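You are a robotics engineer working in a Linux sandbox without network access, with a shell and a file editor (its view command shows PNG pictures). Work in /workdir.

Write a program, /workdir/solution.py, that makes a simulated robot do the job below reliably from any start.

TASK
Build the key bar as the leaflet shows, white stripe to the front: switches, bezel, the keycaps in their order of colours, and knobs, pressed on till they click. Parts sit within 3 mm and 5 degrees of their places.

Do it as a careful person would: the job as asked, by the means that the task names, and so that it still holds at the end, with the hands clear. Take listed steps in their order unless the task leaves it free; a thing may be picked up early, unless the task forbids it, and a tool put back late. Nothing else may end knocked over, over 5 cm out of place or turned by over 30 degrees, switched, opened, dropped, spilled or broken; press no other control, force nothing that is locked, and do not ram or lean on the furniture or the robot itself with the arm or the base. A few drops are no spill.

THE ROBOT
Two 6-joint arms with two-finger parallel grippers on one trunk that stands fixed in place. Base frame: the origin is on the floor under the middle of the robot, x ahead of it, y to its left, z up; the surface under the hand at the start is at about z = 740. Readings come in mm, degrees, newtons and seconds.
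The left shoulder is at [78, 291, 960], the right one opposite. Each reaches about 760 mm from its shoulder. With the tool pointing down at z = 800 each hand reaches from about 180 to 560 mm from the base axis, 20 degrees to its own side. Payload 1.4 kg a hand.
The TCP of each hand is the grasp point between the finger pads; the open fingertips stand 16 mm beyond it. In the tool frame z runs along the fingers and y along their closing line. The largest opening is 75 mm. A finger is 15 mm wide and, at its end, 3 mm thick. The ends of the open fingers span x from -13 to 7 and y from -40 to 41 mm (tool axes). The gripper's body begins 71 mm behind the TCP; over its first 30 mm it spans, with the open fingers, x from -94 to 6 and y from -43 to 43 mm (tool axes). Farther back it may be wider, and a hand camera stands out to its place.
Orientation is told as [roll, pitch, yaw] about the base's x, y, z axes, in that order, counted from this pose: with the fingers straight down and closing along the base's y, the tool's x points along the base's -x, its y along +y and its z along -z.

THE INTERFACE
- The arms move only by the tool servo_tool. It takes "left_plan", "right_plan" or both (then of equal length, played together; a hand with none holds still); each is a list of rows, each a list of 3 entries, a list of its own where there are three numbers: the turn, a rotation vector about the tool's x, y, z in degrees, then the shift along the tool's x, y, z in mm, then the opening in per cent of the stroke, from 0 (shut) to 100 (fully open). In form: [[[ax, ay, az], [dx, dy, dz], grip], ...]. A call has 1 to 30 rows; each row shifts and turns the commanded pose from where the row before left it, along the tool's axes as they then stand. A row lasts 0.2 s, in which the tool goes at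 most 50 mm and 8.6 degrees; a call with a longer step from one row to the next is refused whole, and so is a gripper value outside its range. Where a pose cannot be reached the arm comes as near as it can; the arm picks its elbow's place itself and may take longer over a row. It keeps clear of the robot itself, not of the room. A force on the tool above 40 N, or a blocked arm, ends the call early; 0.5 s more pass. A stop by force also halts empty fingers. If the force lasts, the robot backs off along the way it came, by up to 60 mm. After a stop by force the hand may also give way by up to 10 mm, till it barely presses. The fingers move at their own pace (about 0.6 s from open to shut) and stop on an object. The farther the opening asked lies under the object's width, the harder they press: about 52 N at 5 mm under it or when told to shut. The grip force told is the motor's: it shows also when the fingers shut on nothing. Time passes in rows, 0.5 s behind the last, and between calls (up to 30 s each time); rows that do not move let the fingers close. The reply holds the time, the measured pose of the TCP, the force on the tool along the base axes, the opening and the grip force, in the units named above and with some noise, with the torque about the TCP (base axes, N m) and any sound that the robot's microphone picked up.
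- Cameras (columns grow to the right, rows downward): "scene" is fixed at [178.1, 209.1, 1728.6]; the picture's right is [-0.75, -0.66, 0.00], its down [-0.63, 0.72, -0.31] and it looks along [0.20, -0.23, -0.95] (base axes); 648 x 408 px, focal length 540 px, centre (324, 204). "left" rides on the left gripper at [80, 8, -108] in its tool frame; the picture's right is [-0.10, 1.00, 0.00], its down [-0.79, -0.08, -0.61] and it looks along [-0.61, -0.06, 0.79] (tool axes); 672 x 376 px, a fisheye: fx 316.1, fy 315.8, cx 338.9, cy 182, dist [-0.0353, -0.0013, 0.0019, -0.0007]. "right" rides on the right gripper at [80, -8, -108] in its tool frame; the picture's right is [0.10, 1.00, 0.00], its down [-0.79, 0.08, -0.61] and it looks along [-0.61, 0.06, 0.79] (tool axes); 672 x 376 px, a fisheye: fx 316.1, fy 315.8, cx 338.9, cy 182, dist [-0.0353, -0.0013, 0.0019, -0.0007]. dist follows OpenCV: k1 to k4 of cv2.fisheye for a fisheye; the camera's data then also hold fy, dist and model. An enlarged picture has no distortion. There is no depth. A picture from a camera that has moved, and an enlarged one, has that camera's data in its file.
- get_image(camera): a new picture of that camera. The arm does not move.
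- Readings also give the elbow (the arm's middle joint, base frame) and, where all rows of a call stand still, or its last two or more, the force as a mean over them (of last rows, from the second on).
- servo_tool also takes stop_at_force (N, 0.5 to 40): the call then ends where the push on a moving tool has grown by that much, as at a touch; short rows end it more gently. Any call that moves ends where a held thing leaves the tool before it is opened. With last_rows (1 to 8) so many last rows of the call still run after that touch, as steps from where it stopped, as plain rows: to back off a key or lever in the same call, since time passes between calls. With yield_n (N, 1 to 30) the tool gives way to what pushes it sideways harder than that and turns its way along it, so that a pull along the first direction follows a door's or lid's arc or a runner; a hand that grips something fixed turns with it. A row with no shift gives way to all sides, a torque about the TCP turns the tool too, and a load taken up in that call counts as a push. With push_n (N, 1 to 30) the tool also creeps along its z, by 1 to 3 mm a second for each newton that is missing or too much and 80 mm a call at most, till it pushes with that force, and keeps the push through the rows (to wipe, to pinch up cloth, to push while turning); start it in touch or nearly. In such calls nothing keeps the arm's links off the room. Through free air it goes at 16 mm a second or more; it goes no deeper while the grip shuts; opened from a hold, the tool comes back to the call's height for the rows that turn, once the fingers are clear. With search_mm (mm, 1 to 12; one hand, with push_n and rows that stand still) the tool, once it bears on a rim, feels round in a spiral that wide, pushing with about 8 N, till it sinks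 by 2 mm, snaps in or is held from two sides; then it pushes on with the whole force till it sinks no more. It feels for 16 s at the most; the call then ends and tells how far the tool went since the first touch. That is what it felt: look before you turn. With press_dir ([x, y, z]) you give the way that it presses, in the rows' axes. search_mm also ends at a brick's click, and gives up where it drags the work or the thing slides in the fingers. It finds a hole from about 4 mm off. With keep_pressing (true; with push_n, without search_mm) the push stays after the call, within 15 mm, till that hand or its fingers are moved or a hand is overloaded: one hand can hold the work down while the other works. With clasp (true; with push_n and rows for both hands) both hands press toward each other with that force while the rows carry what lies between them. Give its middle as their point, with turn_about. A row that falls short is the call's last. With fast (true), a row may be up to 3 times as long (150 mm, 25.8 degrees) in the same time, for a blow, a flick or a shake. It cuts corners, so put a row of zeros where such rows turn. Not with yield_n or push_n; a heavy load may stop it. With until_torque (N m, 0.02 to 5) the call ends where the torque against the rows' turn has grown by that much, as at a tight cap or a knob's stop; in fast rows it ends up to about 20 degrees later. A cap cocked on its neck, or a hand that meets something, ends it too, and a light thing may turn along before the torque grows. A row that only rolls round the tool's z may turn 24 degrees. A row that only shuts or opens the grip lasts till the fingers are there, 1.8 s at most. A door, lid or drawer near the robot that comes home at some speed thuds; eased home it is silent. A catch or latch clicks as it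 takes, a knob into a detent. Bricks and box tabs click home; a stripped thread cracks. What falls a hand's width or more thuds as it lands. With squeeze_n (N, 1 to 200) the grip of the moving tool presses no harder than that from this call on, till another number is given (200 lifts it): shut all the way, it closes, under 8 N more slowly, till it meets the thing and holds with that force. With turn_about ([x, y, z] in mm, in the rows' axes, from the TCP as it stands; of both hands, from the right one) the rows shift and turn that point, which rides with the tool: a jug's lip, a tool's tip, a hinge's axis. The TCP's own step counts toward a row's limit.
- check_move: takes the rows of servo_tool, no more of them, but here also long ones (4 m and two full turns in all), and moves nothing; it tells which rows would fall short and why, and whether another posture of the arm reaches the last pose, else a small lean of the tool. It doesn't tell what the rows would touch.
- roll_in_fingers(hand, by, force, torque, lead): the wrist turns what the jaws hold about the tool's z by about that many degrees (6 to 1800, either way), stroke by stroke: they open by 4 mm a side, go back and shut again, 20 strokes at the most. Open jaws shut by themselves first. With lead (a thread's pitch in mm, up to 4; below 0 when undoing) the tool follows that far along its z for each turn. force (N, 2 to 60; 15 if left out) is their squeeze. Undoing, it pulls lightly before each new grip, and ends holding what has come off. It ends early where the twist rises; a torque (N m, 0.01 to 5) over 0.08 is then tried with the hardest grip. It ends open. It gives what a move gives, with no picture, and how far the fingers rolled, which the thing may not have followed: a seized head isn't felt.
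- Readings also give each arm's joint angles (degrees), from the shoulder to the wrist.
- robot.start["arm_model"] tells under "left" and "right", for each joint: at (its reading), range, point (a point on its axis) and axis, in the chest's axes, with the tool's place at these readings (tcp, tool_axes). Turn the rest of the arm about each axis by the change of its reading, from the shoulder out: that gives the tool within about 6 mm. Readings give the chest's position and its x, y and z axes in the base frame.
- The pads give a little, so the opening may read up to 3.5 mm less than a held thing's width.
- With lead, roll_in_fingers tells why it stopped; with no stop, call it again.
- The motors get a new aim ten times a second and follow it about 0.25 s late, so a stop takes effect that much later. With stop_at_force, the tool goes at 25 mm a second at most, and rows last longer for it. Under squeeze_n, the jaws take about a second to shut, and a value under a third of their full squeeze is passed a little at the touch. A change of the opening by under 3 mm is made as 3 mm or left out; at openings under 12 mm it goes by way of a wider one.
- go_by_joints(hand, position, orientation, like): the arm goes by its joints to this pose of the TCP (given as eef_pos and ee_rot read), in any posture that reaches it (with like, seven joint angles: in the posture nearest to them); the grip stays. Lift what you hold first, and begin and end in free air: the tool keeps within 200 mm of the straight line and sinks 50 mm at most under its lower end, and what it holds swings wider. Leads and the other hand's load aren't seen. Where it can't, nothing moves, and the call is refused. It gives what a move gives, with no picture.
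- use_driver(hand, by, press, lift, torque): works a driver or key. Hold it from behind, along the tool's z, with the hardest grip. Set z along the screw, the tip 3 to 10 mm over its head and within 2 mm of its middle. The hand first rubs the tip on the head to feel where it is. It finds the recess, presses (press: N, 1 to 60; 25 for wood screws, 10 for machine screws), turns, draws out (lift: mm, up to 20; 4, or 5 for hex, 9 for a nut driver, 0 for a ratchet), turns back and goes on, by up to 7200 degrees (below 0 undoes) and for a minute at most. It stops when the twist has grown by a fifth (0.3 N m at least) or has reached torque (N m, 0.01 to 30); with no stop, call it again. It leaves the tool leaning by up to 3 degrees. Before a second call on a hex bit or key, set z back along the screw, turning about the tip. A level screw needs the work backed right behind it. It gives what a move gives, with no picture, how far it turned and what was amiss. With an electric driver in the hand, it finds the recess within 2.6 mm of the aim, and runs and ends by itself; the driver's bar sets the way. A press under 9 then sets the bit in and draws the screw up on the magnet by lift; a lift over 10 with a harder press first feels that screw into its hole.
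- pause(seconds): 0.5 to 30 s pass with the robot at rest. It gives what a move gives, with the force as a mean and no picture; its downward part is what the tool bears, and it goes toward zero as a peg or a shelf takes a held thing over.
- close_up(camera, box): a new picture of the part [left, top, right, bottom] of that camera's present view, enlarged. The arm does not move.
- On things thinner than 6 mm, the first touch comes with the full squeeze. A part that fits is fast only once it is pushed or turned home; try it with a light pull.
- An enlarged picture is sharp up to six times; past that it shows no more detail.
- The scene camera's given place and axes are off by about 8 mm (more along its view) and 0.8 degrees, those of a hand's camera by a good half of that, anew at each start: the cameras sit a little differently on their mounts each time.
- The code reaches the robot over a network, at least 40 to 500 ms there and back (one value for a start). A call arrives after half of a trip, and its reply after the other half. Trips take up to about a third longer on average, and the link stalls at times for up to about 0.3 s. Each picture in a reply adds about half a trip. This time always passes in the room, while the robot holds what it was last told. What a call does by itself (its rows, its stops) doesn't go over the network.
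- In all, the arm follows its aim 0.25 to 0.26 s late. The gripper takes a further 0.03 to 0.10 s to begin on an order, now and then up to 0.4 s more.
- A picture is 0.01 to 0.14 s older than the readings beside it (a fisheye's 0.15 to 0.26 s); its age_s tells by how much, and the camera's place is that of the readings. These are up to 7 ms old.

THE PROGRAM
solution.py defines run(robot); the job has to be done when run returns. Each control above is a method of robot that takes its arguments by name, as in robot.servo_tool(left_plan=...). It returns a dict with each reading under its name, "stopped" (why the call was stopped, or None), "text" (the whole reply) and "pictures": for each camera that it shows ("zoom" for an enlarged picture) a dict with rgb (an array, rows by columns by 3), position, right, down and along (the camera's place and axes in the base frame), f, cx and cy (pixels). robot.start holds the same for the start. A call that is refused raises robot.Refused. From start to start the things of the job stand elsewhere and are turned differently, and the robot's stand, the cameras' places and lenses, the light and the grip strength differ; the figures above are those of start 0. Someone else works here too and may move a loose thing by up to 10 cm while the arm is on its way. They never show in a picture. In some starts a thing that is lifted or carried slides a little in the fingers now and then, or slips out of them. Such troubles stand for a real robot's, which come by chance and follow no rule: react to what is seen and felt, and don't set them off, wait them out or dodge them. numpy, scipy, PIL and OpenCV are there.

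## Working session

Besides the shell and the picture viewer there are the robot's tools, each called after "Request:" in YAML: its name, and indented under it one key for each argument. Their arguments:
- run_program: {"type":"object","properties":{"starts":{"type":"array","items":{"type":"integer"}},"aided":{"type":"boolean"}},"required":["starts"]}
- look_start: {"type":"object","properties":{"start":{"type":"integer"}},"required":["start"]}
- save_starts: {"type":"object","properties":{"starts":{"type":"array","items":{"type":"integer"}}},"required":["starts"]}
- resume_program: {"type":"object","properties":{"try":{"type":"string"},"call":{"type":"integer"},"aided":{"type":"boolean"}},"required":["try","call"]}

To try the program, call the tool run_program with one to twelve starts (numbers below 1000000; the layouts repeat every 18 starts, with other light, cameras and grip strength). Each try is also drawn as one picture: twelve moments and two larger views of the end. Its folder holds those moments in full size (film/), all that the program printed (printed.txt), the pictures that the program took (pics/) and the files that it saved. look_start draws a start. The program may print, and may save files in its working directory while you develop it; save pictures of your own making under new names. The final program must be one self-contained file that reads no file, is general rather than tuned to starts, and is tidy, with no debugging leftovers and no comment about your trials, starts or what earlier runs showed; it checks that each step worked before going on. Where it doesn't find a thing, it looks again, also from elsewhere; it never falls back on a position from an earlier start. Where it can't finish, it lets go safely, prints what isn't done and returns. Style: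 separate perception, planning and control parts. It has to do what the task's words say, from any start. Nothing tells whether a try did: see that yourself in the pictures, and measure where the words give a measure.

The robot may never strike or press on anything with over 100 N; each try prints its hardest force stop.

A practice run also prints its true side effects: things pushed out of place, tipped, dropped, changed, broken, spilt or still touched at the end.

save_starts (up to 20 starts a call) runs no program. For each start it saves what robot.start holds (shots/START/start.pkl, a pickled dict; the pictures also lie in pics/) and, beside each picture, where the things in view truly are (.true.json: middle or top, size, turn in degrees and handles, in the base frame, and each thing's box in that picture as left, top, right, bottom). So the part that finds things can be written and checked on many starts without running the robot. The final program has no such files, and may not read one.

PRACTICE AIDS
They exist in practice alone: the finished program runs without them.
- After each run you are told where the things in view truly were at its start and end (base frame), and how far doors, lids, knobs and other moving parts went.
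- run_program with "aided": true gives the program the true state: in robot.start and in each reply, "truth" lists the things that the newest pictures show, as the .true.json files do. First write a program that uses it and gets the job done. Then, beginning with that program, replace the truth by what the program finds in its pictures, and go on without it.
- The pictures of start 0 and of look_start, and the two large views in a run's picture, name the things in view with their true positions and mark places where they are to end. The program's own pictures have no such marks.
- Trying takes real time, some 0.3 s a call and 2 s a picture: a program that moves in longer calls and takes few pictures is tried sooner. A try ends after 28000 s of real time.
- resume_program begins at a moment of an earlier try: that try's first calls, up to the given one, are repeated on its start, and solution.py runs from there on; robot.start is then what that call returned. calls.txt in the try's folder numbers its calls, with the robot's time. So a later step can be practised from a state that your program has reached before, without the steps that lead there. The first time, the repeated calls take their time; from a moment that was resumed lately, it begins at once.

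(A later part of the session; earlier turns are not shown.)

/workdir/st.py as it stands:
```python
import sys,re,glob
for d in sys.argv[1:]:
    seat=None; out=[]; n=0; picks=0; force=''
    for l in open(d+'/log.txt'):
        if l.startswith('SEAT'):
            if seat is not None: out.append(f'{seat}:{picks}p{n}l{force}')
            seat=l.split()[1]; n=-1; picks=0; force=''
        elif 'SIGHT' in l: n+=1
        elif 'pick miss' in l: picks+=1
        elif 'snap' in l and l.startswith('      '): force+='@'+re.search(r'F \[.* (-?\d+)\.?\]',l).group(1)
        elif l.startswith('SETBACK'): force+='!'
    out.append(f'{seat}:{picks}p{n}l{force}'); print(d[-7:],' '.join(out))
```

View /workdir/runs/055_start113/film.png

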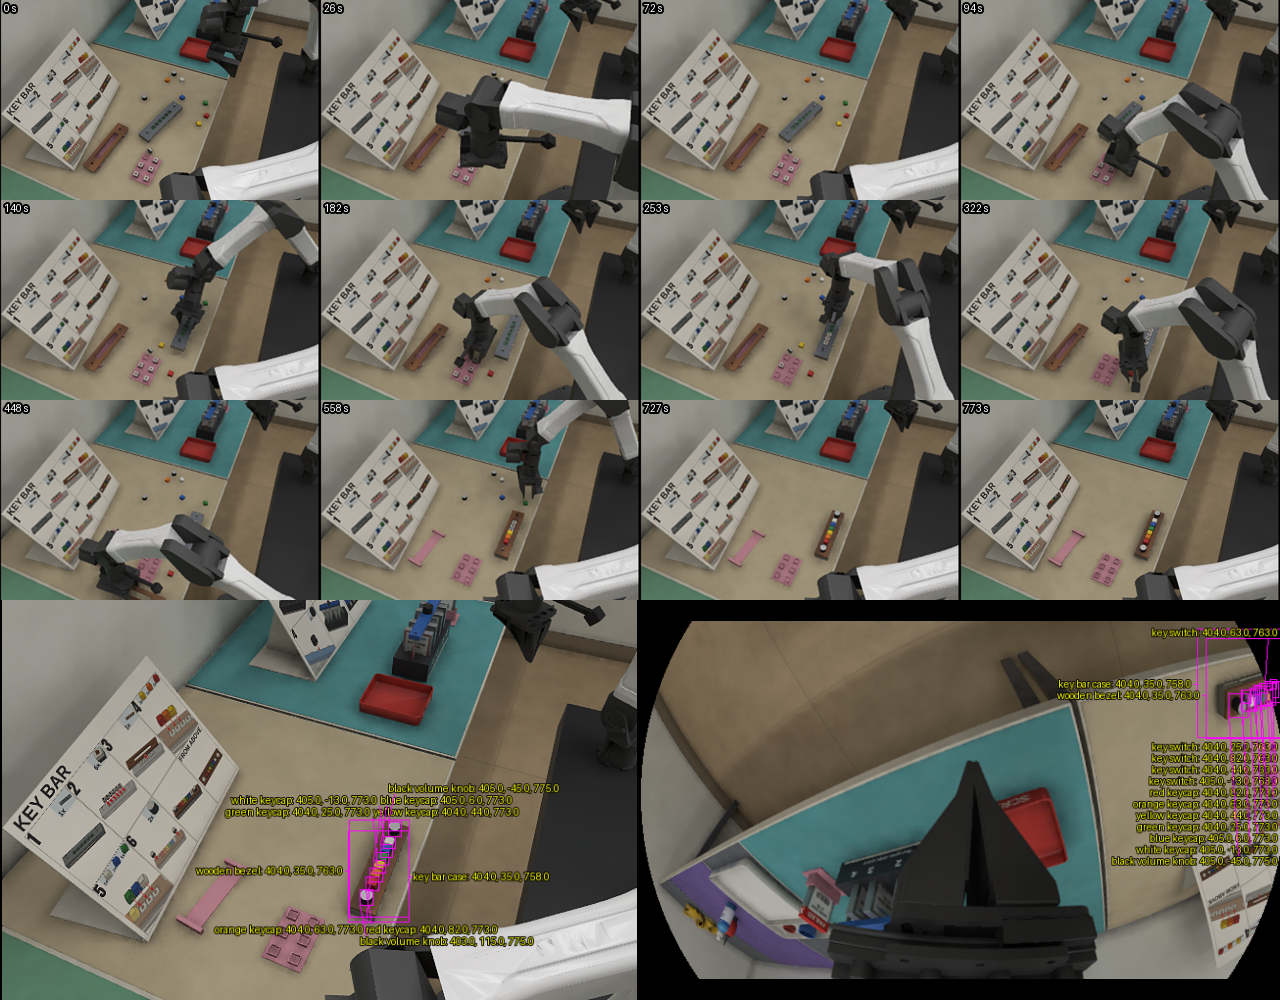

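```bash
cd /workdir && cat build.py && cat src/a_geometry.py src/d_topview.py
```

```text
import sys,glob
text='\n\n'.join(open(f).read().strip('\n')+'\n' for f in sorted(glob.glob('/workdir/src/*.py')))
if 'final' in sys.argv: text=''.join(l for l in text.splitlines(True) if not l.rstrip().endswith('#DEV'))
else:
    text+='\n\n'+open('/workdir/devhooks.py').read()
    for a in sys.argv[1:]: text+='\n'+open(a).read()
open('/workdir/solution.py','w').write(text); compile(text,'solution.py','exec'); print(len(text.splitlines()),'lines')
"""Builds the key bar: six switches, the bezel, six keycaps in their order of colours, and two knobs.

Perception finds the parts by their colour and fits their known edges to the hand cameras' pictures.
Planning chooses where the case is to lie, and for each part a hand, a grip and, if need be, a place
to set it down and take it anew. Control lands each part on its seat by sight and presses it home.
"""
from collections import defaultdict
from contextlib import suppress
from dataclasses import dataclass, field, replace

import cv2
import numpy as np
from scipy.optimize import least_squares
from scipy.spatial import ConvexHull
from scipy.spatial.transform import Rotation


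class Setback(Exception):
    """A step did not work; it may be tried again."""


class Bump(Setback):
    """The arm was stopped by force, or fell short."""


class Replan(Setback):
    """A thing lies otherwise than was planned for, but it is known where."""


# ======================================================================================
# Geometry (mm and degrees; a pose is a 4 x 4 matrix)
# ======================================================================================

UP = np.array([0.0, 0.0, 1.0])
POINTING_DOWN = np.diag([-1.0, 1.0, -1.0, 1.0])


def norm(vector):
    return float(np.linalg.norm(vector))


def unit(vector):
    return np.asarray(vector, float) / max(norm(vector), 1e-12)


def wrapped(angle, period=360.0):
    return (angle + period / 2) % period - period / 2


def bearing(vector):
    return float(np.degrees(np.arctan2(vector[1], vector[0])))


def rotation(vector):
    """The rotation matrix of a rotation vector."""
    return cv2.Rodrigues(np.radians(np.asarray(vector, float)))[0]


def rotation_vector(matrix):
    return Rotation.from_matrix(matrix[..., :3, :3]).as_rotvec(degrees=True)


def from_axes(axes):
    """The rotation matrix nearest to these three axes."""
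    return Rotation.from_matrix(np.array(axes, float).T).as_matrix()


def make_pose(position=(0, 0, 0), turned=(0, 0, 0)):
    """A pose from a position and a rotation vector or matrix."""
    pose = np.eye(4)
    pose[:3, :3] = turned if np.ndim(turned) == 2 else rotation(turned)
    pose[:3, 3] = position
    return pose


def shift(x=0.0, y=0.0, z=0.0):
    return make_pose((x, y, z))


def turn(x=0.0, y=0.0, z=0.0):
    return make_pose(turned=(x, y, z))


def inverse(pose):
    return make_pose(-pose[:3, :3].T @ pose[:3, 3], pose[:3, :3].T)


def carry(pose, points):
    """Points of the pose's own frame, told in the outer frame."""
    return np.asarray(points, float) @ pose[:3, :3].T + pose[:3, 3]


def carry_each(poses, points):
    """The same for an array of poses: one row of points for each."""
    return points @ poses[:, :3, :3].transpose(0, 2, 1) + poses[:, None, :3, 3]


def own_step(first, second):
    """Shift and turn from the first pose to the second, in the first one's axes."""
    step = inverse(first) @ second
    return np.r_[step[:3, 3], rotation_vector(step)]


def outer_step(first, second):
    """Shift and turn from the first pose to the second, in the outer axes."""
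    turned = second[..., :3, :3] @ np.swapaxes(first[..., :3, :3], -1, -2)
    return np.concatenate([second[..., :3, 3] - first[..., :3, 3], rotation_vector(turned)], -1)


def moved(pose, step):
    """The pose after a step in the outer axes."""
    return make_pose(pose[:3, 3] + step[:3], rotation(step[3:]) @ pose[:3, :3])


def heading(pose):
    return bearing(pose[:3, 0])


def tilt_of(pose):
    return float(np.degrees(np.arccos(np.clip(pose[2, 2], -1, 1))))


def levelled(pose):
    return make_pose(pose[:3, 3], (0, 0, heading(pose)))


def rectangle(length, width, z, x=0.0):
    return np.array([(x + a * length / 2, b * width / 2, z) for a, b in ((-1, -1), (1, -1), (1, 1), (-1, 1))])


def circle(radius, z, x=0.0, count=20):
    angles = np.arange(count) * 2 * np.pi / count
    return np.c_[x + radius * np.cos(angles), radius * np.sin(angles), np.full(count, z)]


def rounded_square(width, radius, z):
    angles = np.radians([quarter + angle for quarter in (0, 90, 180, 270) for angle in (0.01, 30, 60, 89.99)])
    arcs = np.c_[np.cos(angles), np.sin(angles)]
    return np.c_[np.sign(arcs) * (width / 2 - radius) + radius * arcs, np.full(len(arcs), z)]


def lattice(*lines):
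    """All points whose coordinates come from these lists."""
    return np.stack(np.meshgrid(*lines, indexing="ij"), -1).reshape(-1, len(lines)).astype(float)
# ======================================================================================
# Perception: telling things by their colour in a view from above
# ======================================================================================

CELL = 1.5
GRID = np.dstack(np.meshgrid(np.arange(170, 880, CELL), np.arange(-640, 640, CELL), [TABLE + 6], indexing="ij"))

# Each hue as log(red / green) and log(blue / green), counted from the mat's own, which is tan.
TAN = np.array([0.07, -0.17])
HUES = dict(mat=(0, 0), red=(0.9, 0.07), orange=(0.47, -0.6), yellow=(0.08, -0.9), green=(-0.66, -0.37),
            blue=(-0.45, 0.66), brown=(0.3, -0.1), pink=(0.3, 0.25), grey=(-0.08, 0.14),
            mint=(-0.45, 0.02), teal=(-0.7, 0.25))


def tints(rgb):
    """log(red / green), log(blue / green) and log brightness."""
    logs = np.log(rgb.astype(np.float32) + 8)
    return np.stack([logs[..., 0] - logs[..., 1], logs[..., 2] - logs[..., 1], logs.mean(-1)], -1)


def white_balance(picture, blockers):
    """Gains for red, green and blue that make the mat, which covers most of the table's middle, look tan."""
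    middle = lattice(np.arange(350, 620, 4), np.arange(-200, 201, 4), [TABLE])
    pixels = picture.project(middle)
    shown = picture.contains(pixels) & unhidden(picture.eye, middle, blockers)
    red, blue = TAN - np.median(tints(sample(picture.rgb, pixels[None]))[0, shown, :2], axis=0)
    return np.exp(np.array([red, 0, blue]) - (red + blue) / 3)


def mat_tint(values):
    """The usual tint among those values that could be the mat's."""
    tan = (np.abs(values[:, :2] - TAN) < 0.07).all(1) & (values[:, 2] > 4.3)
    return np.median(values[tan] if tan.sum() > 50 else values, axis=0)


def hue_masks(values):
    """For each hue, which of the tints lie nearest to it."""
    nearest = np.argmin([np.linalg.norm(values - hue, axis=-1) for hue in HUES.values()], 0)
    return {name: nearest == index for index, name in enumerate(HUES)}


def distances_to(mask):
    return np.minimum(cv2.distanceTransform((~mask).astype(np.uint8), cv2.DIST_L2, 5), 1000) * CELL


def grown(mask, distance):
    return distances_to(mask) <= distance


def smoothed(mask, gaps, specks):
    """The mask with its narrow gaps filled and its thin specks taken away."""
    return grown(~grown(~grown(mask, gaps / 2), gaps / 2 + specks / 2), specks / 2)


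def cells_of(points):
    """The grid's row and column for each point."""
    index = np.round((np.asarray(points)[..., :2] - GRID[0, 0, :2]) / CELL).astype(int)
    return tuple(np.moveaxis(np.clip(index, 0, np.array(GRID.shape[:2]) - 1), -1, 0))


def footprint(*groups):
    """The cells under the convex outline of each group of points."""
    mask = np.zeros(GRID.shape[:2], np.uint8)
    for points in groups:
        cv2.fillConvexPoly(mask, cv2.convexHull(np.stack(cells_of(points)[::-1], -1).astype(np.int32)), 1)
    return mask > 0


def regions(mask, smallest, largest=np.inf):
    """The mask's connected parts of such an area, each as a mask."""
    _, labels, boxes, _ = cv2.connectedComponentsWithStats(mask.astype(np.uint8))
    areas = boxes[1:, 4] * CELL ** 2
    return [labels == 1 + index for index in np.flatnonzero((areas > smallest) & (areas < largest))]


def rectangle_round(mask):
    """The centre, the sides and the angle of the smallest rectangle round the mask's cells."""
    return cv2.minAreaRect(GRID[mask][:, :2].astype(np.float32))


def outward_of(mask):
    """The cells that lie beside the mask's or farther from the robot's midline."""
    mask = cv2.dilate(mask.astype(np.uint8), np.ones((121, 9), np.uint8)) > 0
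    right, left = np.split(mask, [cells_of((0, 0))[1]], axis=1)
    return np.hstack([np.maximum.accumulate(right[:, ::-1], 1)[:, ::-1], np.maximum.accumulate(left, 1)])


@dataclass
class Patch:
    """A patch of colour: the rectangle round it with its -y side to the front, the height of what it
    lies on, and what it could be."""
    pose: np.ndarray
    size: np.ndarray
    support: float
    kinds: list


class TopView:
    """A picture laid flat on the table, with a mask for each hue."""

    def __init__(self, picture, blockers):
        pixels = picture.project(GRID)
        coarse = GRID[::4, ::4]
        free = unhidden(picture.eye, coarse.reshape(-1, 3), blockers).reshape(coarse.shape[:2])
        hidden = np.kron(~free, np.ones((4, 4), bool))[:GRID.shape[0], :GRID.shape[1]]
        slant = np.linalg.norm(GRID - picture.eye, axis=2) / (picture.eye[2] - TABLE)
        self.seen, self.steep = picture.contains(pixels) & (slant < 2.1) & ~grown(hidden, 12), slant < 1.55
        values = tints(sample(picture.rgb, pixels))
        self.tints = values - mat_tint(values[self.seen])
        self.masks = {name: mask & self.seen for name, mask in hue_masks(self.tints[..., :2]).items()}
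        brightness = self.tints[..., 2]
        self.masks["dark"] = self.mask("grey", "mat") & (brightness < -0.9)
        self.masks["white"] = self.masks["grey"] & (brightness > -0.12)
        self.masks["mat"] &= ~self.masks["dark"]
        self.masks["grey"] &= ~self.mask("dark", "white")
        self.foreign = outward_of(smoothed(smoothed(self.mask("mint", "teal"), 0, 16), 90, 40))
        sheets = regions(smoothed(smoothed(self.masks["white"], 6, 28), 80, 40), 3000)
        self.paper = footprint(*(GRID[sheet] for sheet in sheets if min(rectangle_round(sheet)[1]) > 64))

    def mask(self, *names):
        return np.any([self.masks[name] for name in names], axis=0)

    def patches(self, mask, smallest, largest, kinds):
        """The mask's patches of such an area, but none on the leaflet or on a neighbouring mat."""
        elsewhere, found = self.foreign | grown(self.paper, 15) | (np.abs(GRID[..., 0] - 520) > 290), []
        for inside in regions(mask, smallest, largest):
            centre, size, angle = rectangle_round(inside)
            along = STRIPE_TO_FRONT + wrapped(angle + 90 * (size[1] > size[0]) - STRIPE_TO_FRONT, 180)
            pose = make_pose((*centre, TABLE + 6), (0, 0, along))
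            pink = max(self.masks["pink"][cells_of(carry(pose, circle(radius, 0)))].mean() for radius in (8, 16))
            if elsewhere[inside].mean() < 0.3:
                found.append(Patch(pose, np.sort(size)[::-1], HOLDER if pink > 0.35 else TABLE, kinds))
        return found

    def bars(self, mask, kind):
        """The mask's patches that have about the size of a long part."""
        patches = self.patches(smoothed(smoothed(mask, 3, 5), 26, 28), 6000, 26000, [kind])
        return [patch for patch in patches if 185 < patch.size[0] < 290 and patch.size[1] < 130]

    def candidates(self, covered, thorough):
        """Patches that could be parts; `covered` tells whether the bezel lies on the case, whose top may shine."""
        case = self.mask("brown", "grey", "dark", *CAPS) if covered else self.masks["grey"]
        shine = smoothed(self.masks["white"], 0, 8) & ~grown(self.paper, 15)
        found = self.bars(case, CASE) or self.bars(case | shine, CASE)
        found += [] if covered else self.bars(self.masks["brown"], BEZEL)
        pale = (self.mask("white", "dark") | self.masks["grey"] & grown(self.masks["white"], 6)) & ~grown(self.paper, 9)
        pale &= thorough | ~footprint(*(carry(patch.pose, rectangle(*patch.size + 6, 0)) for patch in found))
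        for colour in set(CAPS) - {"white"}:
            found += self.patches(smoothed(self.masks[colour], 3, 7), 120, 1200, [CAPS[colour]])
        near_white = grown(smoothed(self.masks["white"], 0, 3), 14) & self.steep
        return found + [patch for patch in self.patches(smoothed(pale, 8, 8), 110, 1500, [SWITCH, KNOB, CAPS["white"]])
                        if patch.size[0] < 60 and (thorough or near_white[cells_of(patch.pose[:3, 3])])]

    def front_edge(self):
        """How clearly the table's bright front edge shows, and how far ahead it lies for each column."""
        light = cv2.GaussianBlur(self.tints[..., 2], (0, 0), 1.0)
        drop = np.where(self.seen & np.roll(self.seen, 5, 0), np.clip(light - np.roll(light, 5, 0), -0.1, 0.2), 0)
        columns = np.flatnonzero(np.abs(GRID[0, :, 1]) < 400)[::3]
        rows = np.flatnonzero((GRID[:, 0, 0] > 200) & (GRID[:, 0, 0] < 460))
        slopes = np.tan(np.radians(np.arange(-6, 6.1, 0.5)))
        lifts = np.round(slopes[:, None] * GRID[0, columns, 1] / CELL).astype(int)
        scores = drop[np.maximum(rows[None, :, None] + lifts[:, None], 0), columns].mean(2)
        slope, row = np.unravel_index(scores.argmax(), scores.shape)
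        return float(scores.max()), GRID[rows[row], 0, 0] + slopes[slope] * GRID[0, :, 1]
```

Request:
run_program:
  starts: [114,116,118,119,120,122,123,124,125,131,133,135]

```text
start 114: the program ran to its end; ended at 938 s after 539 calls; force stops 0; side effects: none; picture: runs/056_start114/film.png
truly, at the start (base frame, mm): key bar case middle [588.0, -38.0, 758.0], turned -7.0 degrees; wooden bezel middle [647.0, 121.0, 756.0], turned -70.0 degrees; key switch middle [517.0, 239.0, 755.0], turned -123.0 degrees; key switch middle [498.0, 209.0, 755.0], turned -123.0 degrees; key switch middle [478.0, 179.0, 755.0], turned -123.0 degrees; key switch middle [549.0, 218.0, 755.0], turned -123.0 degrees; key switch middle [530.0, 188.0, 755.0], turned -123.0 degrees; key switch middle [510.0, 158.0, 755.0], turned -123.0 degrees; red keycap middle [559.0, -124.0, 746.0], turned 49.0 degrees; orange keycap middle [405.0, -143.0, 746.0], turned -87.0 degrees; yellow keycap middle [420.0, -73.0, 746.0], turned 74.0 degrees; green keycap middle [545.0, -209.0, 746.0], turned -82.0 degrees; blue keycap middle [486.0, -177.0, 746.0], turned -88.0 degrees; white keycap middle [541.0, -164.0, 746.0], turned -99.0 degrees; black volume knob middle [681.0, -110.0, 748.0], turned -109.0 degrees; black volume knob middle [669.0, -156.0, 748.0], turned -103.0 degrees
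truly, at the end (base frame, mm): key bar case middle [392.0, 8.0, 758.0], turned -91.0 degrees; wooden bezel middle [392.0, 8.0, 763.0], turned -90.0 degrees; key switch middle [392.0, 18.0, 763.0], turned 89.0 degrees; key switch middle [392.0, 37.0, 763.0], turned 89.0 degrees; key switch middle [393.0, 56.0, 763.0], turned 180.0 degrees; key switch middle [392.0, -39.0, 763.0], turned 89.0 degrees; key switch middle [392.0, -20.0, 763.0], turned 89.0 degrees; key switch middle [392.0, -1.0, 763.0], turned 89.0 degrees; red keycap middle [393.0, 56.0, 773.0], turned 90.0 degrees; orange keycap middle [392.0, 37.0, 773.0], turned 0.0 degrees; yellow keycap middle [392.0, 18.0, 773.0], turned 180.0 degrees; green keycap middle [392.0, -1.0, 773.0], turned 90.0 degrees; blue keycap middle [392.0, -20.0, 773.0], turned 0.0 degrees; white keycap middle [392.0, -39.0, 773.0], turned -90.0 degrees; black volume knob middle [391.0, -72.0, 775.0], turned 69.0 degrees; black volume knob middle [393.0, 88.0, 775.0], turned -23.0 degrees
The key bar is built.

start 116: the program ran to its end; ended at 967 s after 647 calls; force stops 0; side effects: none; picture: runs/056_start116/film.png
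truly, at the start (base frame, mm): key bar case middle [523.0, -30.0, 758.0], turned 25.0 degrees; wooden bezel middle [627.0, 217.0, 756.0], turned -97.0 degrees; key switch middle [380.0, 156.0, 755.0], turned -88.0 degrees; key switch middle [381.0, 120.0, 755.0], turned -88.0 degrees; key switch middle [383.0, 84.0, 755.0], turned -88.0 degrees; key switch middle [418.0, 157.0, 755.0], turned -88.0 degrees; key switch middle [419.0, 121.0, 755.0], turned -88.0 degrees; key switch middle [420.0, 85.0, 755.0], turned -88.0 degrees; red keycap middle [396.0, -195.0, 746.0], turned -77.0 degrees; orange keycap middle [525.0, -279.0, 746.0], turned -13.0 degrees; yellow keycap middle [527.0, -126.0, 746.0], turned -125.0 degrees; green keycap middle [589.0, -194.0, 746.0], turned -83.0 degrees; blue keycap middle [425.0, -150.0, 746.0], turned -125.0 degrees; white keycap middle [583.0, -252.0, 746.0], turned -111.0 degrees; black volume knob middle [593.0, -148.0, 748.0], turned -143.0 degrees; black volume knob middle [613.0, -295.0, 748.0], turned 6.0 degrees
truly, at the end (base frame, mm): key bar case middle [485.0, 178.0, 758.0], turned -90.0 degrees; wooden bezel middle [484.0, 178.0, 763.0], turned -91.0 degrees; key switch middle [485.0, 187.0, 763.0], turned -90.0 degrees; key switch middle [485.0, 168.0, 763.0], turned 179.0 degrees; key switch middle [485.0, 206.0, 763.0], turned 179.0 degrees; key switch middle [485.0, 149.0, 763.0], turned 179.0 degrees; key switch middle [485.0, 225.0, 763.0], turned -90.0 degrees; key switch middle [485.0, 130.0, 763.0], turned 179.0 degrees; red keycap middle [485.0, 225.0, 773.0], turned -91.0 degrees; orange keycap middle [485.0, 206.0, 773.0], turned 179.0 degrees; yellow keycap middle [485.0, 187.0, 773.0], turned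 179.0 degrees; green keycap middle [485.0, 168.0, 773.0], turned 179.0 degrees; blue keycap middle [485.0, 149.0, 773.0], turned 180.0 degrees; white keycap middle [485.0, 130.0, 773.0], turned -180.0 degrees; black volume knob middle [486.0, 258.0, 775.0], turned 38.0 degrees; black volume knob middle [484.0, 98.0, 775.0], turned -85.0 degrees
The key bar is built.

start 118: the program ran to its end; ended at 1094 s after 621 calls; force stops 0; side effects: none; picture: runs/056_start118/film.png
truly, at the start (base frame, mm): key bar case middle [475.0, 155.0, 758.0], turned 159.0 degrees; wooden bezel middle [660.0, 362.0, 756.0], turned -96.0 degrees; key switch middle [548.0, 429.0, 755.0], turned -125.0 degrees; key switch middle [528.0, 400.0, 755.0], turned -125.0 degrees; key switch middle [507.0, 370.0, 755.0], turned -125.0 degrees; key switch middle [579.0, 408.0, 755.0], turned -125.0 degrees; key switch middle [559.0, 378.0, 755.0], turned -125.0 degrees; key switch middle [539.0, 348.0, 755.0], turned -125.0 degrees; red keycap middle [505.0, 33.0, 746.0], turned -69.0 degrees; orange keycap middle [586.0, -48.0, 746.0], turned -127.0 degrees; yellow keycap middle [409.0, 53.0, 746.0], turned -73.0 degrees; green keycap middle [528.0, -42.0, 746.0], turned -87.0 degrees; blue keycap middle [465.0, -28.0, 746.0], turned -72.0 degrees; white keycap middle [382.0, -3.0, 746.0], turned 97.0 degrees; black volume knob middle [631.0, 13.0, 748.0], turned -83.0 degrees; black volume knob middle [640.0, -80.0, 748.0], turned -113.0 degrees
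truly, at the end (base frame, mm): key bar case middle [405.0, 206.0, 758.0], turned -91.0 degrees; wooden bezel middle [405.0, 206.0, 763.0], turned -91.0 degrees; key switch middle [404.0, 158.0, 763.0], turned 179.0 degrees; key switch middle [404.0, 177.0, 763.0], turned 90.0 degrees; red keycap middle [405.0, 254.0, 773.0], turned 180.0 degrees; orange keycap middle [405.0, 235.0, 773.0], turned -91.0 degrees; yellow keycap middle [405.0, 215.0, 773.0], turned 180.0 degrees; green keycap middle [405.0, 196.0, 773.0], turned -91.0 degrees; blue keycap middle [404.0, 177.0, 773.0], turned -91.0 degrees; white keycap middle [404.0, 158.0, 773.0], turned 2.0 degrees; black volume knob middle [404.0, 126.0, 775.0], turned -123.0 degrees; black volume knob middle [406.0, 286.0, 775.0], turned -56.0 degrees; blue hold-down bar middle [526.0, -552.0, 861.0], turned -90.0 degrees; hard disk middle [526.0, -486.0, 804.0], turned -90.0 degrees; black thumb nut middle [436.0, 595.0, 747.0], turned -90.0 degrees; hard disk middle [526.0, -524.0, 804.0], turned -90.0 degrees
Setback: the blue keycap is not where it was.
The key bar is built.

start 119: the program ran to its end; ended at 828 s after 533 calls; force stops 1, the hardest at 40 N; side effects: none; picture: runs/056_start119/film.png
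truly, at the start (base frame, mm): key bar case middle [453.0, 18.0, 758.0], turned -117.0 degrees; wooden bezel middle [620.0, 131.0, 756.0], turned -93.0 degrees; key switch middle [423.0, 248.0, 755.0], turned -98.0 degrees; key switch middle [418.0, 213.0, 755.0], turned -98.0 degrees; key switch middle [413.0, 177.0, 755.0], turned -98.0 degrees; key switch middle [461.0, 243.0, 755.0], turned -98.0 degrees; key switch middle [455.0, 207.0, 755.0], turned -98.0 degrees; key switch middle [450.0, 172.0, 755.0], turned -98.0 degrees; red keycap middle [308.0, -234.0, 746.0], turned -116.0 degrees; orange keycap middle [546.0, -176.0, 746.0], turned -159.0 degrees; yellow keycap middle [426.0, -127.0, 746.0], turned 126.0 degrees; green keycap middle [343.0, -111.0, 746.0], turned -112.0 degrees; blue keycap middle [304.0, -54.0, 746.0], turned -97.0 degrees; white keycap middle [303.0, -181.0, 746.0], turned -108.0 degrees; black volume knob middle [569.0, -78.0, 748.0], turned -63.0 degrees; black volume knob middle [503.0, -122.0, 748.0], turned 69.0 degrees
truly, at the end (base frame, mm): key bar case middle [398.0, 12.0, 758.0], turned -90.0 degrees; wooden bezel middle [398.0, 11.0, 763.0], turned -90.0 degrees; key switch middle [398.0, -36.0, 763.0], turned -179.0 degrees; key switch middle [398.0, 21.0, 763.0], turned -180.0 degrees; key switch middle [398.0, 40.0, 763.0], turned -89.0 degrees; key switch middle [398.0, -17.0, 763.0], turned -180.0 degrees; key switch middle [398.0, 2.0, 763.0], turned -90.0 degrees; key switch middle [398.0, 59.0, 763.0], turned -89.0 degrees; red keycap middle [398.0, 59.0, 773.0], turned 1.0 degrees; orange keycap middle [398.0, 40.0, 773.0], turned 180.0 degrees; yellow keycap middle [398.0, 21.0, 773.0], turned -90.0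 degrees; green keycap middle [398.0, 2.0, 773.0], turned 0.0 degrees; blue keycap middle [398.0, -17.0, 773.0], turned 0.0 degrees; white keycap middle [398.0, -36.0, 773.0], turned 0.0 degrees; black volume knob middle [398.0, -68.0, 775.0], turned 114.0 degrees; black volume knob middle [398.0, 92.0, 775.0], turned -68.0 degrees
Setback: the left arm stopped in row 2 (left hand): the force on the tool passed its limit at 40 N (the readings are from after the stop); the commanded pose is now the measured one.
The key bar is built.

start 120: the program ran to its end; ended at 1133 s after 591 calls; force stops 0; side effects: none; picture: runs/056_start120/film.png
truly, at the start (base frame, mm): key bar case middle [499.0, -40.0, 758.0], turned 49.0 degrees; wooden bezel middle [675.0, 41.0, 756.0], turned -95.0 degrees; key switch middle [450.0, 158.0, 755.0], turned -74.0 degrees; key switch middle [459.0, 123.0, 755.0], turned -74.0 degrees; key switch middle [469.0, 89.0, 755.0], turned -74.0 degrees; key switch middle [486.0, 168.0, 755.0], turned -74.0 degrees; key switch middle [496.0, 134.0, 755.0], turned -74.0 degrees; key switch middle [506.0, 99.0, 755.0], turned -74.0 degrees; red keycap middle [464.0, -170.0, 746.0], turned 127.0 degrees; orange keycap middle [630.0, -210.0, 746.0], turned 120.0 degrees; yellow keycap middle [627.0, -261.0, 746.0], turned -102.0 degrees; green keycap middle [616.0, -319.0, 746.0], turned -92.0 degrees; blue keycap middle [537.0, -280.0, 746.0], turned -108.0 degrees; white keycap middle [496.0, -292.0, 746.0], turned -52.0 degrees; black volume knob middle [586.0, -257.0, 748.0], turned -84.0 degrees; black volume knob middle [507.0, -180.0, 748.0], turned -88.0 degrees
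truly, at the end (base frame, mm): key bar case middle [384.0, 12.0, 758.0], turned -90.0 degrees; wooden bezel middle [384.0, 12.0, 763.0], turned -90.0 degrees; key switch middle [384.0, 41.0, 763.0], turned -89.0 degrees; key switch middle [384.0, 60.0, 763.0], turned -90.0 degrees; key switch middle [384.0, 2.0, 763.0], turned -90.0 degrees; key switch middle [384.0, 22.0, 763.0], turned -90.0 degrees; key switch middle [384.0, -17.0, 763.0], turned -90.0 degrees; key switch middle [384.0, -36.0, 763.0], turned -90.0 degrees; red keycap middle [384.0, 60.0, 773.0], turned -90.0 degrees; orange keycap middle [384.0, 41.0, 773.0], turned 90.0 degrees; yellow keycap middle [384.0, 22.0, 773.0], turned 2.0 degrees; green keycap middle [384.0, 2.0, 773.0], turned 1.0 degrees; blue keycap middle [384.0, -17.0, 773.0], turned -90.0 degrees; white keycap middle [384.0, -36.0, 773.0], turned 0.0 degrees; black volume knob middle [384.0, -68.0, 775.0], turned -98.0 degrees; black volume knob middle [383.0, 92.0, 775.0], turned 77.0 degrees
The key bar is built.

start 122: the program ran to its end; ended at 679 s after 535 calls; force stops 0; side effects: none; picture: runs/056_start122/film.png
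truly, at the start (base frame, mm): key bar case middle [416.0, 41.0, 758.0], turned 83.0 degrees; wooden bezel middle [547.0, 247.0, 756.0], turned -77.0 degrees; key switch middle [306.0, 181.0, 755.0], turned -101.0 degrees; key switch middle [300.0, 146.0, 755.0], turned -101.0 degrees; key switch middle [293.0, 111.0, 755.0], turned -101.0 degrees; key switch middle [344.0, 174.0, 755.0], turned -101.0 degrees; key switch middle [337.0, 139.0, 755.0], turned -101.0 degrees; key switch middle [330.0, 104.0, 755.0], turned -101.0 degrees; red keycap middle [493.0, -238.0, 746.0], turned -67.0 degrees; orange keycap middle [522.0, -127.0, 746.0], turned 160.0 degrees; yellow keycap middle [447.0, -104.0, 746.0], turned -96.0 degrees; green keycap middle [352.0, -68.0, 746.0], turned -58.0 degrees; blue keycap middle [495.0, -10.0, 746.0], turned -43.0 degrees; white keycap middle [305.0, -89.0, 746.0], turned -70.0 degrees; black volume knob middle [594.0, -36.0, 748.0], turned 101.0 degrees; black volume knob middle [509.0, -199.0, 748.0], turned -88.0 degrees
truly, at the end (base frame, mm): key bar case middle [366.0, -54.0, 758.0], turned -90.0 degrees; wooden bezel middle [366.0, -53.0, 763.0], turned 90.0 degrees; key switch middle [366.0, -44.0, 763.0], turned -90.0 degrees; key switch middle [366.0, -63.0, 763.0], turned -179.0 degrees; key switch middle [365.0, -6.0, 763.0], turned -179.0 degrees; key switch middle [366.0, -82.0, 763.0], turned -89.0 degrees; key switch middle [366.0, -101.0, 763.0], turned -89.0 degrees; key switch middle [366.0, -25.0, 763.0], turned -89.0 degrees; red keycap middle [365.0, -6.0, 773.0], turned 91.0 degrees; orange keycap middle [366.0, -25.0, 773.0], turned -179.0 degrees; yellow keycap middle [366.0, -44.0, 773.0], turned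 1.0 degrees; green keycap middle [366.0, -63.0, 773.0], turned 1.0 degrees; blue keycap middle [366.0, -82.0, 773.0], turned -89.0 degrees; white keycap middle [366.0, -101.0, 773.0], turned 1.0 degrees; black volume knob middle [366.0, -134.0, 775.0], turned -30.0 degrees; black volume knob middle [365.0, 26.0, 775.0], turned 82.0 degrees
The key bar is built.

start 123: the program ran to its end; ended at 753 s after 491 calls; force stops 0; side effects: none; picture: runs/056_start123/film.png
truly, at the start (base frame, mm): key bar case middle [525.0, -119.0, 758.0], turned -90.0 degrees; wooden bezel middle [523.0, 247.0, 756.0], turned -78.0 degrees; key switch middle [375.0, 319.0, 755.0], turned -102.0 degrees; key switch middle [368.0, 284.0, 755.0], turned -102.0 degrees; key switch middle [360.0, 249.0, 755.0], turned -102.0 degrees; key switch middle [412.0, 311.0, 755.0], turned -102.0 degrees; key switch middle [405.0, 276.0, 755.0], turned -102.0 degrees; key switch middle [397.0, 241.0, 755.0], turned -102.0 degrees; red keycap middle [274.0, -110.0, 746.0], turned -72.0 degrees; orange keycap middle [331.0, -177.0, 746.0], turned -81.0 degrees; yellow keycap middle [274.0, -27.0, 746.0], turned -95.0 degrees; green keycap middle [365.0, -43.0, 746.0], turned -63.0 degrees; blue keycap middle [382.0, -163.0, 746.0], turned -89.0 degrees; white keycap middle [441.0, -266.0, 746.0], turned -93.0 degrees; black volume knob middle [448.0, -73.0, 748.0], turned -69.0 degrees; black volume knob middle [450.0, -162.0, 748.0], turned 144.0 degrees
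truly, at the end (base frame, mm): key bar case middle [367.0, -8.0, 758.0], turned -90.0 degrees; wooden bezel middle [367.0, -8.0, 763.0], turned -90.0 degrees; key switch middle [367.0, 21.0, 763.0], turned 180.0 degrees; key switch middle [367.0, -37.0, 763.0], turned -180.0 degrees; key switch middle [367.0, -18.0, 763.0], turned 180.0 degrees; key switch middle [367.0, 2.0, 763.0], turned -180.0 degrees; key switch middle [367.0, -56.0, 763.0], turned -90.0 degrees; key switch middle [367.0, 40.0, 763.0], turned -89.0 degrees; red keycap middle [367.0, 40.0, 773.0], turned -89.0 degrees; orange keycap middle [367.0, 21.0, 773.0], turned 0.0 degrees; yellow keycap middle [367.0, 2.0, 773.0], turned -90.0 degrees; green keycap middle [367.0, -18.0, 773.0], turned 91.0 degrees; blue keycap middle [367.0, -37.0, 773.0], turned 0.0 degrees; white keycap middle [367.0, -56.0, 773.0], turned 90.0 degrees; black volume knob middle [367.0, -88.0, 775.0], turned 82.0 degrees; black volume knob middle [368.0, 72.0, 775.0], turned -144.0 degrees
The key bar is built.

start 124: the program ran to its end; ended at 950 s after 588 calls; force stops 0; side effects: none; picture: runs/056_start124/film.png
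truly, at the start (base frame, mm): key bar case middle [520.0, 15.0, 758.0], turned 96.0 degrees; wooden bezel middle [619.0, 191.0, 756.0], turned -93.0 degrees; key switch middle [436.0, 258.0, 755.0], turned -108.0 degrees; key switch middle [425.0, 224.0, 755.0], turned -108.0 degrees; key switch middle [414.0, 190.0, 755.0], turned -108.0 degrees; key switch middle [472.0, 246.0, 755.0], turned -108.0 degrees; key switch middle [461.0, 212.0, 755.0], turned -108.0 degrees; key switch middle [450.0, 178.0, 755.0], turned -108.0 degrees; red keycap middle [449.0, -123.0, 746.0], turned -110.0 degrees; orange keycap middle [671.0, -150.0, 746.0], turned 89.0 degrees; yellow keycap middle [642.0, -86.0, 746.0], turned -69.0 degrees; green keycap middle [601.0, -135.0, 746.0], turned -68.0 degrees; blue keycap middle [505.0, -191.0, 746.0], turned -116.0 degrees; white keycap middle [418.0, -230.0, 746.0], turned -70.0 degrees; black volume knob middle [719.0, -149.0, 748.0], turned -110.0 degrees; black volume knob middle [591.0, -225.0, 748.0], turned -108.0 degrees
truly, at the end (base frame, mm): key bar case middle [406.0, 27.0, 758.0], turned -90.0 degrees; wooden bezel middle [406.0, 28.0, 763.0], turned -90.0 degrees; key switch middle [407.0, 56.0, 763.0], turned 90.0 degrees; key switch middle [406.0, -1.0, 763.0], turned 89.0 degrees; key switch middle [407.0, 75.0, 763.0], turned -91.0 degrees; key switch middle [406.0, 37.0, 763.0], turned 180.0 degrees; key switch middle [406.0, -20.0, 763.0], turned -90.0 degrees; key switch middle [406.0, 18.0, 763.0], turned -90.0 degrees; red keycap middle [407.0, 75.0, 773.0], turned 0.0 degrees; orange keycap middle [407.0, 56.0, 773.0], turned 0.0 degrees; yellow keycap middle [406.0, 37.0, 773.0], turned -1.0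 degrees; green keycap middle [406.0, 18.0, 773.0], turned -1.0 degrees; blue keycap middle [406.0, -1.0, 773.0], turned -90.0 degrees; white keycap middle [406.0, -20.0, 773.0], turned 90.0 degrees; black volume knob middle [406.0, -53.0, 775.0], turned 63.0 degrees; black volume knob middle [407.0, 107.0, 775.0], turned 73.0 degrees
The key bar is built.

start 125: the program ran to its end; ended at 722 s after 527 calls; force stops 0; side effects: none; picture: runs/056_start125/film.png
truly, at the start (base frame, mm): key bar case middle [512.0, 50.0, 758.0], turned -162.0 degrees; wooden bezel middle [537.0, 264.0, 756.0], turned -99.0 degrees; key switch middle [394.0, 283.0, 755.0], turned -119.0 degrees; key switch middle [377.0, 251.0, 755.0], turned -119.0 degrees; key switch middle [359.0, 220.0, 755.0], turned -119.0 degrees; key switch middle [428.0, 264.0, 755.0], turned -119.0 degrees; key switch middle [410.0, 233.0, 755.0], turned -119.0 degrees; key switch middle [393.0, 201.0, 755.0], turned -119.0 degrees; red keycap middle [326.0, -9.0, 746.0], turned -92.0 degrees; orange keycap middle [471.0, -199.0, 746.0], turned -111.0 degrees; yellow keycap middle [418.0, -69.0, 746.0], turned -75.0 degrees; green keycap middle [496.0, -86.0, 746.0], turned 77.0 degrees; blue keycap middle [318.0, 53.0, 746.0], turned -96.0 degrees; white keycap middle [427.0, -107.0, 746.0], turned -81.0 degrees; black volume knob middle [510.0, -37.0, 748.0], turned -174.0 degrees; black volume knob middle [492.0, -139.0, 748.0], turned 106.0 degrees
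truly, at the end (base frame, mm): key bar case middle [392.0, 37.0, 758.0], turned -90.0 degrees; wooden bezel middle [392.0, 37.0, 763.0], turned -90.0 degrees; key switch middle [392.0, 84.0, 763.0], turned 180.0 degrees; key switch middle [392.0, 8.0, 763.0], turned 180.0 degrees; key switch middle [392.0, 65.0, 763.0], turned 180.0 degrees; key switch middle [392.0, 27.0, 763.0], turned 179.0 degrees; key switch middle [392.0, -11.0, 763.0], turned -180.0 degrees; key switch middle [392.0, 46.0, 763.0], turned -180.0 degrees; red keycap middle [392.0, 84.0, 773.0], turned -180.0 degrees; orange keycap middle [392.0, 65.0, 773.0], turned -90.0 degrees; yellow keycap middle [392.0, 46.0, 773.0], turned -179.0 degrees; green keycap middle [392.0, 27.0, 773.0], turned 90.0 degrees; blue keycap middle [392.0, 8.0, 773.0], turned 180.0 degrees; white keycap middle [392.0, -11.0, 773.0], turned -1.0 degrees; black volume knob middle [391.0, -43.0, 775.0], turned -10.0 degrees; black volume knob middle [392.0, 117.0, 775.0], turned 91.0 degrees
The key bar is built.

start 131: the program ran to its end; ended at 887 s after 609 calls; force stops 0; side effects: none; picture: runs/056_start131/film.png
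truly, at the start (base frame, mm): key bar case middle [525.0, 18.0, 758.0], turned -107.0 degrees; wooden bezel middle [660.0, 197.0, 756.0], turned -97.0 degrees; key switch middle [479.0, 253.0, 755.0], turned -91.0 degrees; key switch middle [478.0, 217.0, 755.0], turned -91.0 degrees; key switch middle [477.0, 181.0, 755.0], turned -91.0 degrees; key switch middle [517.0, 253.0, 755.0], turned -91.0 degrees; key switch middle [516.0, 217.0, 755.0], turned -91.0 degrees; key switch middle [512.0, 150.0, 748.0], turned 67.0 degrees; red keycap middle [374.0, -76.0, 746.0], turned -100.0 degrees; orange keycap middle [588.0, -198.0, 746.0], turned -96.0 degrees; yellow keycap middle [389.0, -27.0, 746.0], turned -65.0 degrees; green keycap middle [396.0, -136.0, 746.0], turned -65.0 degrees; blue keycap middle [494.0, -128.0, 746.0], turned -116.0 degrees; white keycap middle [530.0, -223.0, 746.0], turned -134.0 degrees; black volume knob middle [637.0, -67.0, 748.0], turned -94.0 degrees; black volume knob middle [576.0, -246.0, 748.0], turned -66.0 degrees
truly, at the end (base frame, mm): key bar case middle [392.0, 45.0, 758.0], turned -89.0 degrees; wooden bezel middle [392.0, 46.0, 763.0], turned -89.0 degrees; key switch middle [392.0, 74.0, 763.0], turned -90.0 degrees; key switch middle [392.0, 55.0, 763.0], turned -89.0 degrees; key switch middle [392.0, 93.0, 763.0], turned -89.0 degrees; key switch middle [393.0, 17.0, 763.0], turned -89.0 degrees; key switch middle [392.0, 36.0, 763.0], turned -90.0 degrees; key switch middle [393.0, -2.0, 763.0], turned 90.0 degrees; red keycap middle [392.0, 93.0, 773.0], turned 1.0 degrees; orange keycap middle [392.0, 74.0, 773.0], turned 1.0 degrees; yellow keycap middle [392.0, 55.0, 773.0], turned -179.0 degrees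; green keycap middle [392.0, 36.0, 773.0], turned 1.0 degrees; blue keycap middle [393.0, 17.0, 773.0], turned 1.0 degrees; white keycap middle [393.0, -2.0, 773.0], turned 1.0 degrees; black volume knob middle [393.0, -35.0, 775.0], turned -119.0 degrees; black volume knob middle [391.0, 125.0, 775.0], turned 127.0 degrees
Setback: the red keycap is not where it was.
The key bar is built.

start 133: the program ran to its end; ended at 1021 s after 617 calls; force stops 0; side effects: none; picture: runs/056_start133/film.png
truly, at the start (base frame, mm): key bar case middle [324.0, 235.0, 758.0], turned -91.0 degrees; wooden bezel middle [555.0, 299.0, 756.0], turned -96.0 degrees; key switch middle [423.0, 344.0, 755.0], turned -100.0 degrees; key switch middle [417.0, 308.0, 755.0], turned -100.0 degrees; key switch middle [396.0, 242.0, 748.0], turned -3.0 degrees; key switch middle [460.0, 337.0, 755.0], turned -100.0 degrees; key switch middle [454.0, 302.0, 755.0], turned -100.0 degrees; key switch middle [448.0, 266.0, 755.0], turned -100.0 degrees; red keycap middle [481.0, 34.0, 746.0], turned -82.0 degrees; orange keycap middle [561.0, -37.0, 746.0], turned -82.0 degrees; yellow keycap middle [512.0, -46.0, 746.0], turned -65.0 degrees; green keycap middle [529.0, 20.0, 746.0], turned -125.0 degrees; blue keycap middle [314.0, 38.0, 746.0], turned 27.0 degrees; white keycap middle [442.0, -157.0, 746.0], turned -108.0 degrees; black volume knob middle [418.0, 37.0, 748.0], turned -75.0 degrees; black volume knob middle [640.0, -91.0, 748.0], turned -103.0 degrees
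truly, at the end (base frame, mm): key bar case middle [324.0, 235.0, 758.0], turned -91.0 degrees; wooden bezel middle [324.0, 235.0, 763.0], turned -91.0 degrees; key switch middle [324.0, 244.0, 763.0], turned 178.0 degrees; key switch middle [324.0, 263.0, 763.0], turned -1.0 degrees; key switch middle [323.0, 187.0, 763.0], turned 88.0 degrees; key switch middle [323.0, 225.0, 763.0], turned 179.0 degrees; key switch middle [324.0, 282.0, 763.0], turned -90.0 degrees; key switch middle [323.0, 206.0, 763.0], turned -91.0 degrees; red keycap middle [324.0, 282.0, 773.0], turned -92.0 degrees; orange keycap middle [324.0, 263.0, 773.0], turned -91.0 degrees; yellow keycap middle [324.0, 244.0, 773.0], turned -2.0 degrees; green keycap middle [323.0, 225.0, 773.0], turned 88.0 degrees; blue keycap middle [323.0, 206.0, 773.0], turned -92.0 degrees; white keycap middle [323.0, 187.0, 773.0], turned 88.0 degrees; black volume knob middle [325.0, 315.0, 775.0], turned 150.0 degrees; black volume knob middle [322.0, 155.0, 775.0], turned 140.0 degrees
Setback: the fingers did not come round the switch.
The key bar is built.

start 135: the program ran to its end; ended at 1177 s after 714 calls; force stops 0; side effects: none; picture: runs/056_start135/film.png
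truly, at the start (base frame, mm): key bar case middle [688.0, -256.0, 758.0], turned 92.0 degrees; wooden bezel middle [737.0, 25.0, 756.0], turned -96.0 degrees; key switch middle [496.0, 60.0, 755.0], turned -82.0 degrees; key switch middle [501.0, 24.0, 755.0], turned -82.0 degrees; key switch middle [473.0, -6.0, 748.0], turned 79.0 degrees; key switch middle [533.0, 65.0, 755.0], turned -82.0 degrees; key switch middle [538.0, 30.0, 755.0], turned -82.0 degrees; key switch middle [543.0, -6.0, 755.0], turned -82.0 degrees; red keycap middle [379.0, -248.0, 746.0], turned -87.0 degrees; orange keycap middle [445.0, -280.0, 746.0], turned -118.0 degrees; yellow keycap middle [482.0, -112.0, 746.0], turned -80.0 degrees; green keycap middle [519.0, -204.0, 746.0], turned 99.0 degrees; blue keycap middle [415.0, -88.0, 746.0], turned -75.0 degrees; white keycap middle [453.0, -217.0, 746.0], turned -67.0 degrees; black volume knob middle [582.0, -230.0, 748.0], turned -125.0 degrees; black volume knob middle [582.0, -294.0, 748.0], turned -63.0 degrees
truly, at the end (base frame, mm): key bar case middle [410.0, -86.0, 758.0], turned -90.0 degrees; wooden bezel middle [410.0, -86.0, 763.0], turned -90.0 degrees; key switch middle [410.0, -38.0, 763.0], turned -180.0 degrees; key switch middle [410.0, -57.0, 763.0], turned -89.0 degrees; key switch middle [410.0, -134.0, 763.0], turned -90.0 degrees; key switch middle [410.0, -76.0, 763.0], turned -180.0 degrees; key switch middle [410.0, -96.0, 763.0], turned -90.0 degrees; key switch middle [410.0, -115.0, 763.0], turned 90.0 degrees; red keycap middle [410.0, -38.0, 773.0], turned 90.0 degrees; orange keycap middle [410.0, -57.0, 773.0], turned 1.0 degrees; yellow keycap middle [410.0, -76.0, 773.0], turned -89.0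 degrees; green keycap middle [410.0, -96.0, 773.0], turned 91.0 degrees; blue keycap middle [410.0, -115.0, 773.0], turned 1.0 degrees; white keycap middle [410.0, -134.0, 773.0], turned 90.0 degrees; black volume knob middle [410.0, -6.0, 775.0], turned -150.0 degrees; black volume knob middle [410.0, -166.0, 775.0], turned -72.0 degrees
Setback: the switch is not where it was.
Setback: the switch is not where it was.
The key bar is built.
```

```bash
cd /workdir; python3 st.py runs/056_start118 runs/056_start119 runs/056_start133 runs/056_start135 | cut -c1-220; for d in runs/056_start*; do echo -n "$(basename $d) snaps $(grep -c 'heard.*\(snap\|click\)' $d/log.txt); "; done; echo; n=$(grep -n SETBACK runs/056_start119/log.txt | head -1 | cut -d: -f1); sed -n "$((n-32)),$((n+6))p" runs/056_start119/log.txt | sed 's/  */ /g' | cut -c1-170
```

```text
tart118 0:1p2l@11 1:1p2l@14 2:2p2l@12 3:1p2l@11 4:1p2l@12 5:4p3l@18 6:5p2l 7:2p2l@19 8:2p1l@19 9:1p2l@24 10:3p1l@16 11:2p-1l! 11:1p1l@20 12:2p6l@30 13:3p1l@13 14:5p2l@13
tart119 0:4p2l@8 1:1p4l@13 2:1p1l@11 3:1p1l@15 4:2p1l@11 5:2p2l@14! 5:0p-1l 6:4p2l 7:1p1l@10 8:3p2l@17 9:2p2l@13 10:1p1l@18 11:2p1l@11 12:2p1l@17 13:1p3l@2 14:2p1l@25
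tart133 0:2p2l@12 1:1p2l@9 2:1p1l@12 3:1p1l@12 4:2p2l@9 5:8p-1l! 5:4p2l@11 6:3p2l 7:1p2l@21 8:6p1l@12 9:2p1l@23 10:3p1l@17 11:1p3l@19 12:6p1l@20 13:2p1l@16 14:4p2l@20
tart135 0:2p2l@7 1:5p2l@7 2:3p2l@14 3:2p1l@14 4:3p2l@13 5:4p-1l! 5:1p-1l! 5:6p2l@12 6:3p3l 7:1p1l@19 8:1p2l@18 9:3p2l@15 10:1p1l@21 11:2p1l@17 12:3p2l@16 13:1p1l@13 14:1p2l@24
056_start114 snaps 14; 056_start116 snaps 14; 056_start118 snaps 14; 056_start119 snaps 14; 056_start120 snaps 14; 056_start122 snaps 14; 056_start123 snaps 14; 056_start124 snaps 14; 056_start125 snaps 14; 056_start131 snaps 14; 056_start133 snaps 14; 056_start135 snaps 14; 
 pick miss [-0.38 0.74 0.14 0.05 0.11 1. ]
 295.0 l n1 [421.6 248.8 769.8] F [-1. 0. 0.] w 13.3 
 296.4 l n3 [419.4 249.5 793.5] F [-0. 1. -0.] w 13.3 
 hoist short 8.2
 held [-0.03 -0.07 -0.23 0.31 0.06 -0.41] 0.77 66 
 > 159_held
 301.3 l n18 [393.5 -40. 816.8] F [-1. 2. 0.] w 13.3 
 rivals [0.55 0.73 0.96 0.81]
 located case [-0.7 0.55 0.46 -0.07 -0. 0.02] 0.91 764
 > 160_locate
 held [-0.14 -0.08 -0.29 0.2 1.3 -0.33] 0.73 63 
 > 161_held
 bar 0.95 270 SIGHT [ 0.2 -0.07 37.27 0. 0.86 -0. ] F 0.4
 > 162_sight
 305.3 l n9 [394.1 -40.6 784.4] F [ 0. -0. 5.] w 13.3 
 trim [ 0.61 0.39 -0. ] [ 0.19 -1.5 -0.05]
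 held [-0.01 -0.07 -0.2 0.27 -0.05 -0.32] 0.66 56 
 > 163_held
 bar 0.94 306 SIGHT [ 0.31 -0.08 5.47 0.52 -0.85 -0.05] F 4.6
 > 164_sight
 farther 0.4
 aim [-0.5 0. ]
 308.5 l n9 [394.3 -40. 781.2] F [ 1. -1. 5.] w 13.3 
 trim [-0.07 -0.04 -0. ] [ 0.22 -1.48 -0.05]
 held [-0.01 -0.07 -0.17 0.2 -0.14 -0.15] 0.79 54 
 > 165_held
 bar 0.96 308 SIGHT [-0.24 -0.02 1.83 0. 0.03 0.33] F 5.3
 > 166_sight
 310.6 l n3 [393.3 -40. 779.9] F [-3. 2. 8.] w 13.3 
 312.0 l n3 [393.3 -39.8 777.9] F [-3. 2. 14.] w 13.3 ['heard: snap']
 313.2 l n2 [393.7 -39.1 780.5] F [-3. 3. -2.] w 13.3 
 314.4 l n2 [394. -39.5 778.3] F [ 0. 0. -0.] w 23.3 ['stopped in row 2 (left hand): the force on the tool passed its limit at 40 N (the readings are from after the stop)
SETBACK the left arm stopped in row 2 (left hand): the force on the tool passed its limit at 40 N (the readings are from after the stop); the commanded pose is now the me
 315.5 l n2 [393.9 -39.4 778.3] F [-1. 1. -1.] w 23.3 
 316.9 l n3 [392.7 -37.5 812.3] F [-0. 1. -2.] w 23.3 
 318.4 l n4 [393.9 -36.3 873.1] F [-1. 3. -1.] w 0.0 
 322.9 l n14 [308.8 260.4 978.1] F [ 1. -0. 0.] w 0.0 
 > 167_view
 seen [398.75 -1.75] 740.0 case -> case 0.92 1183 1
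```

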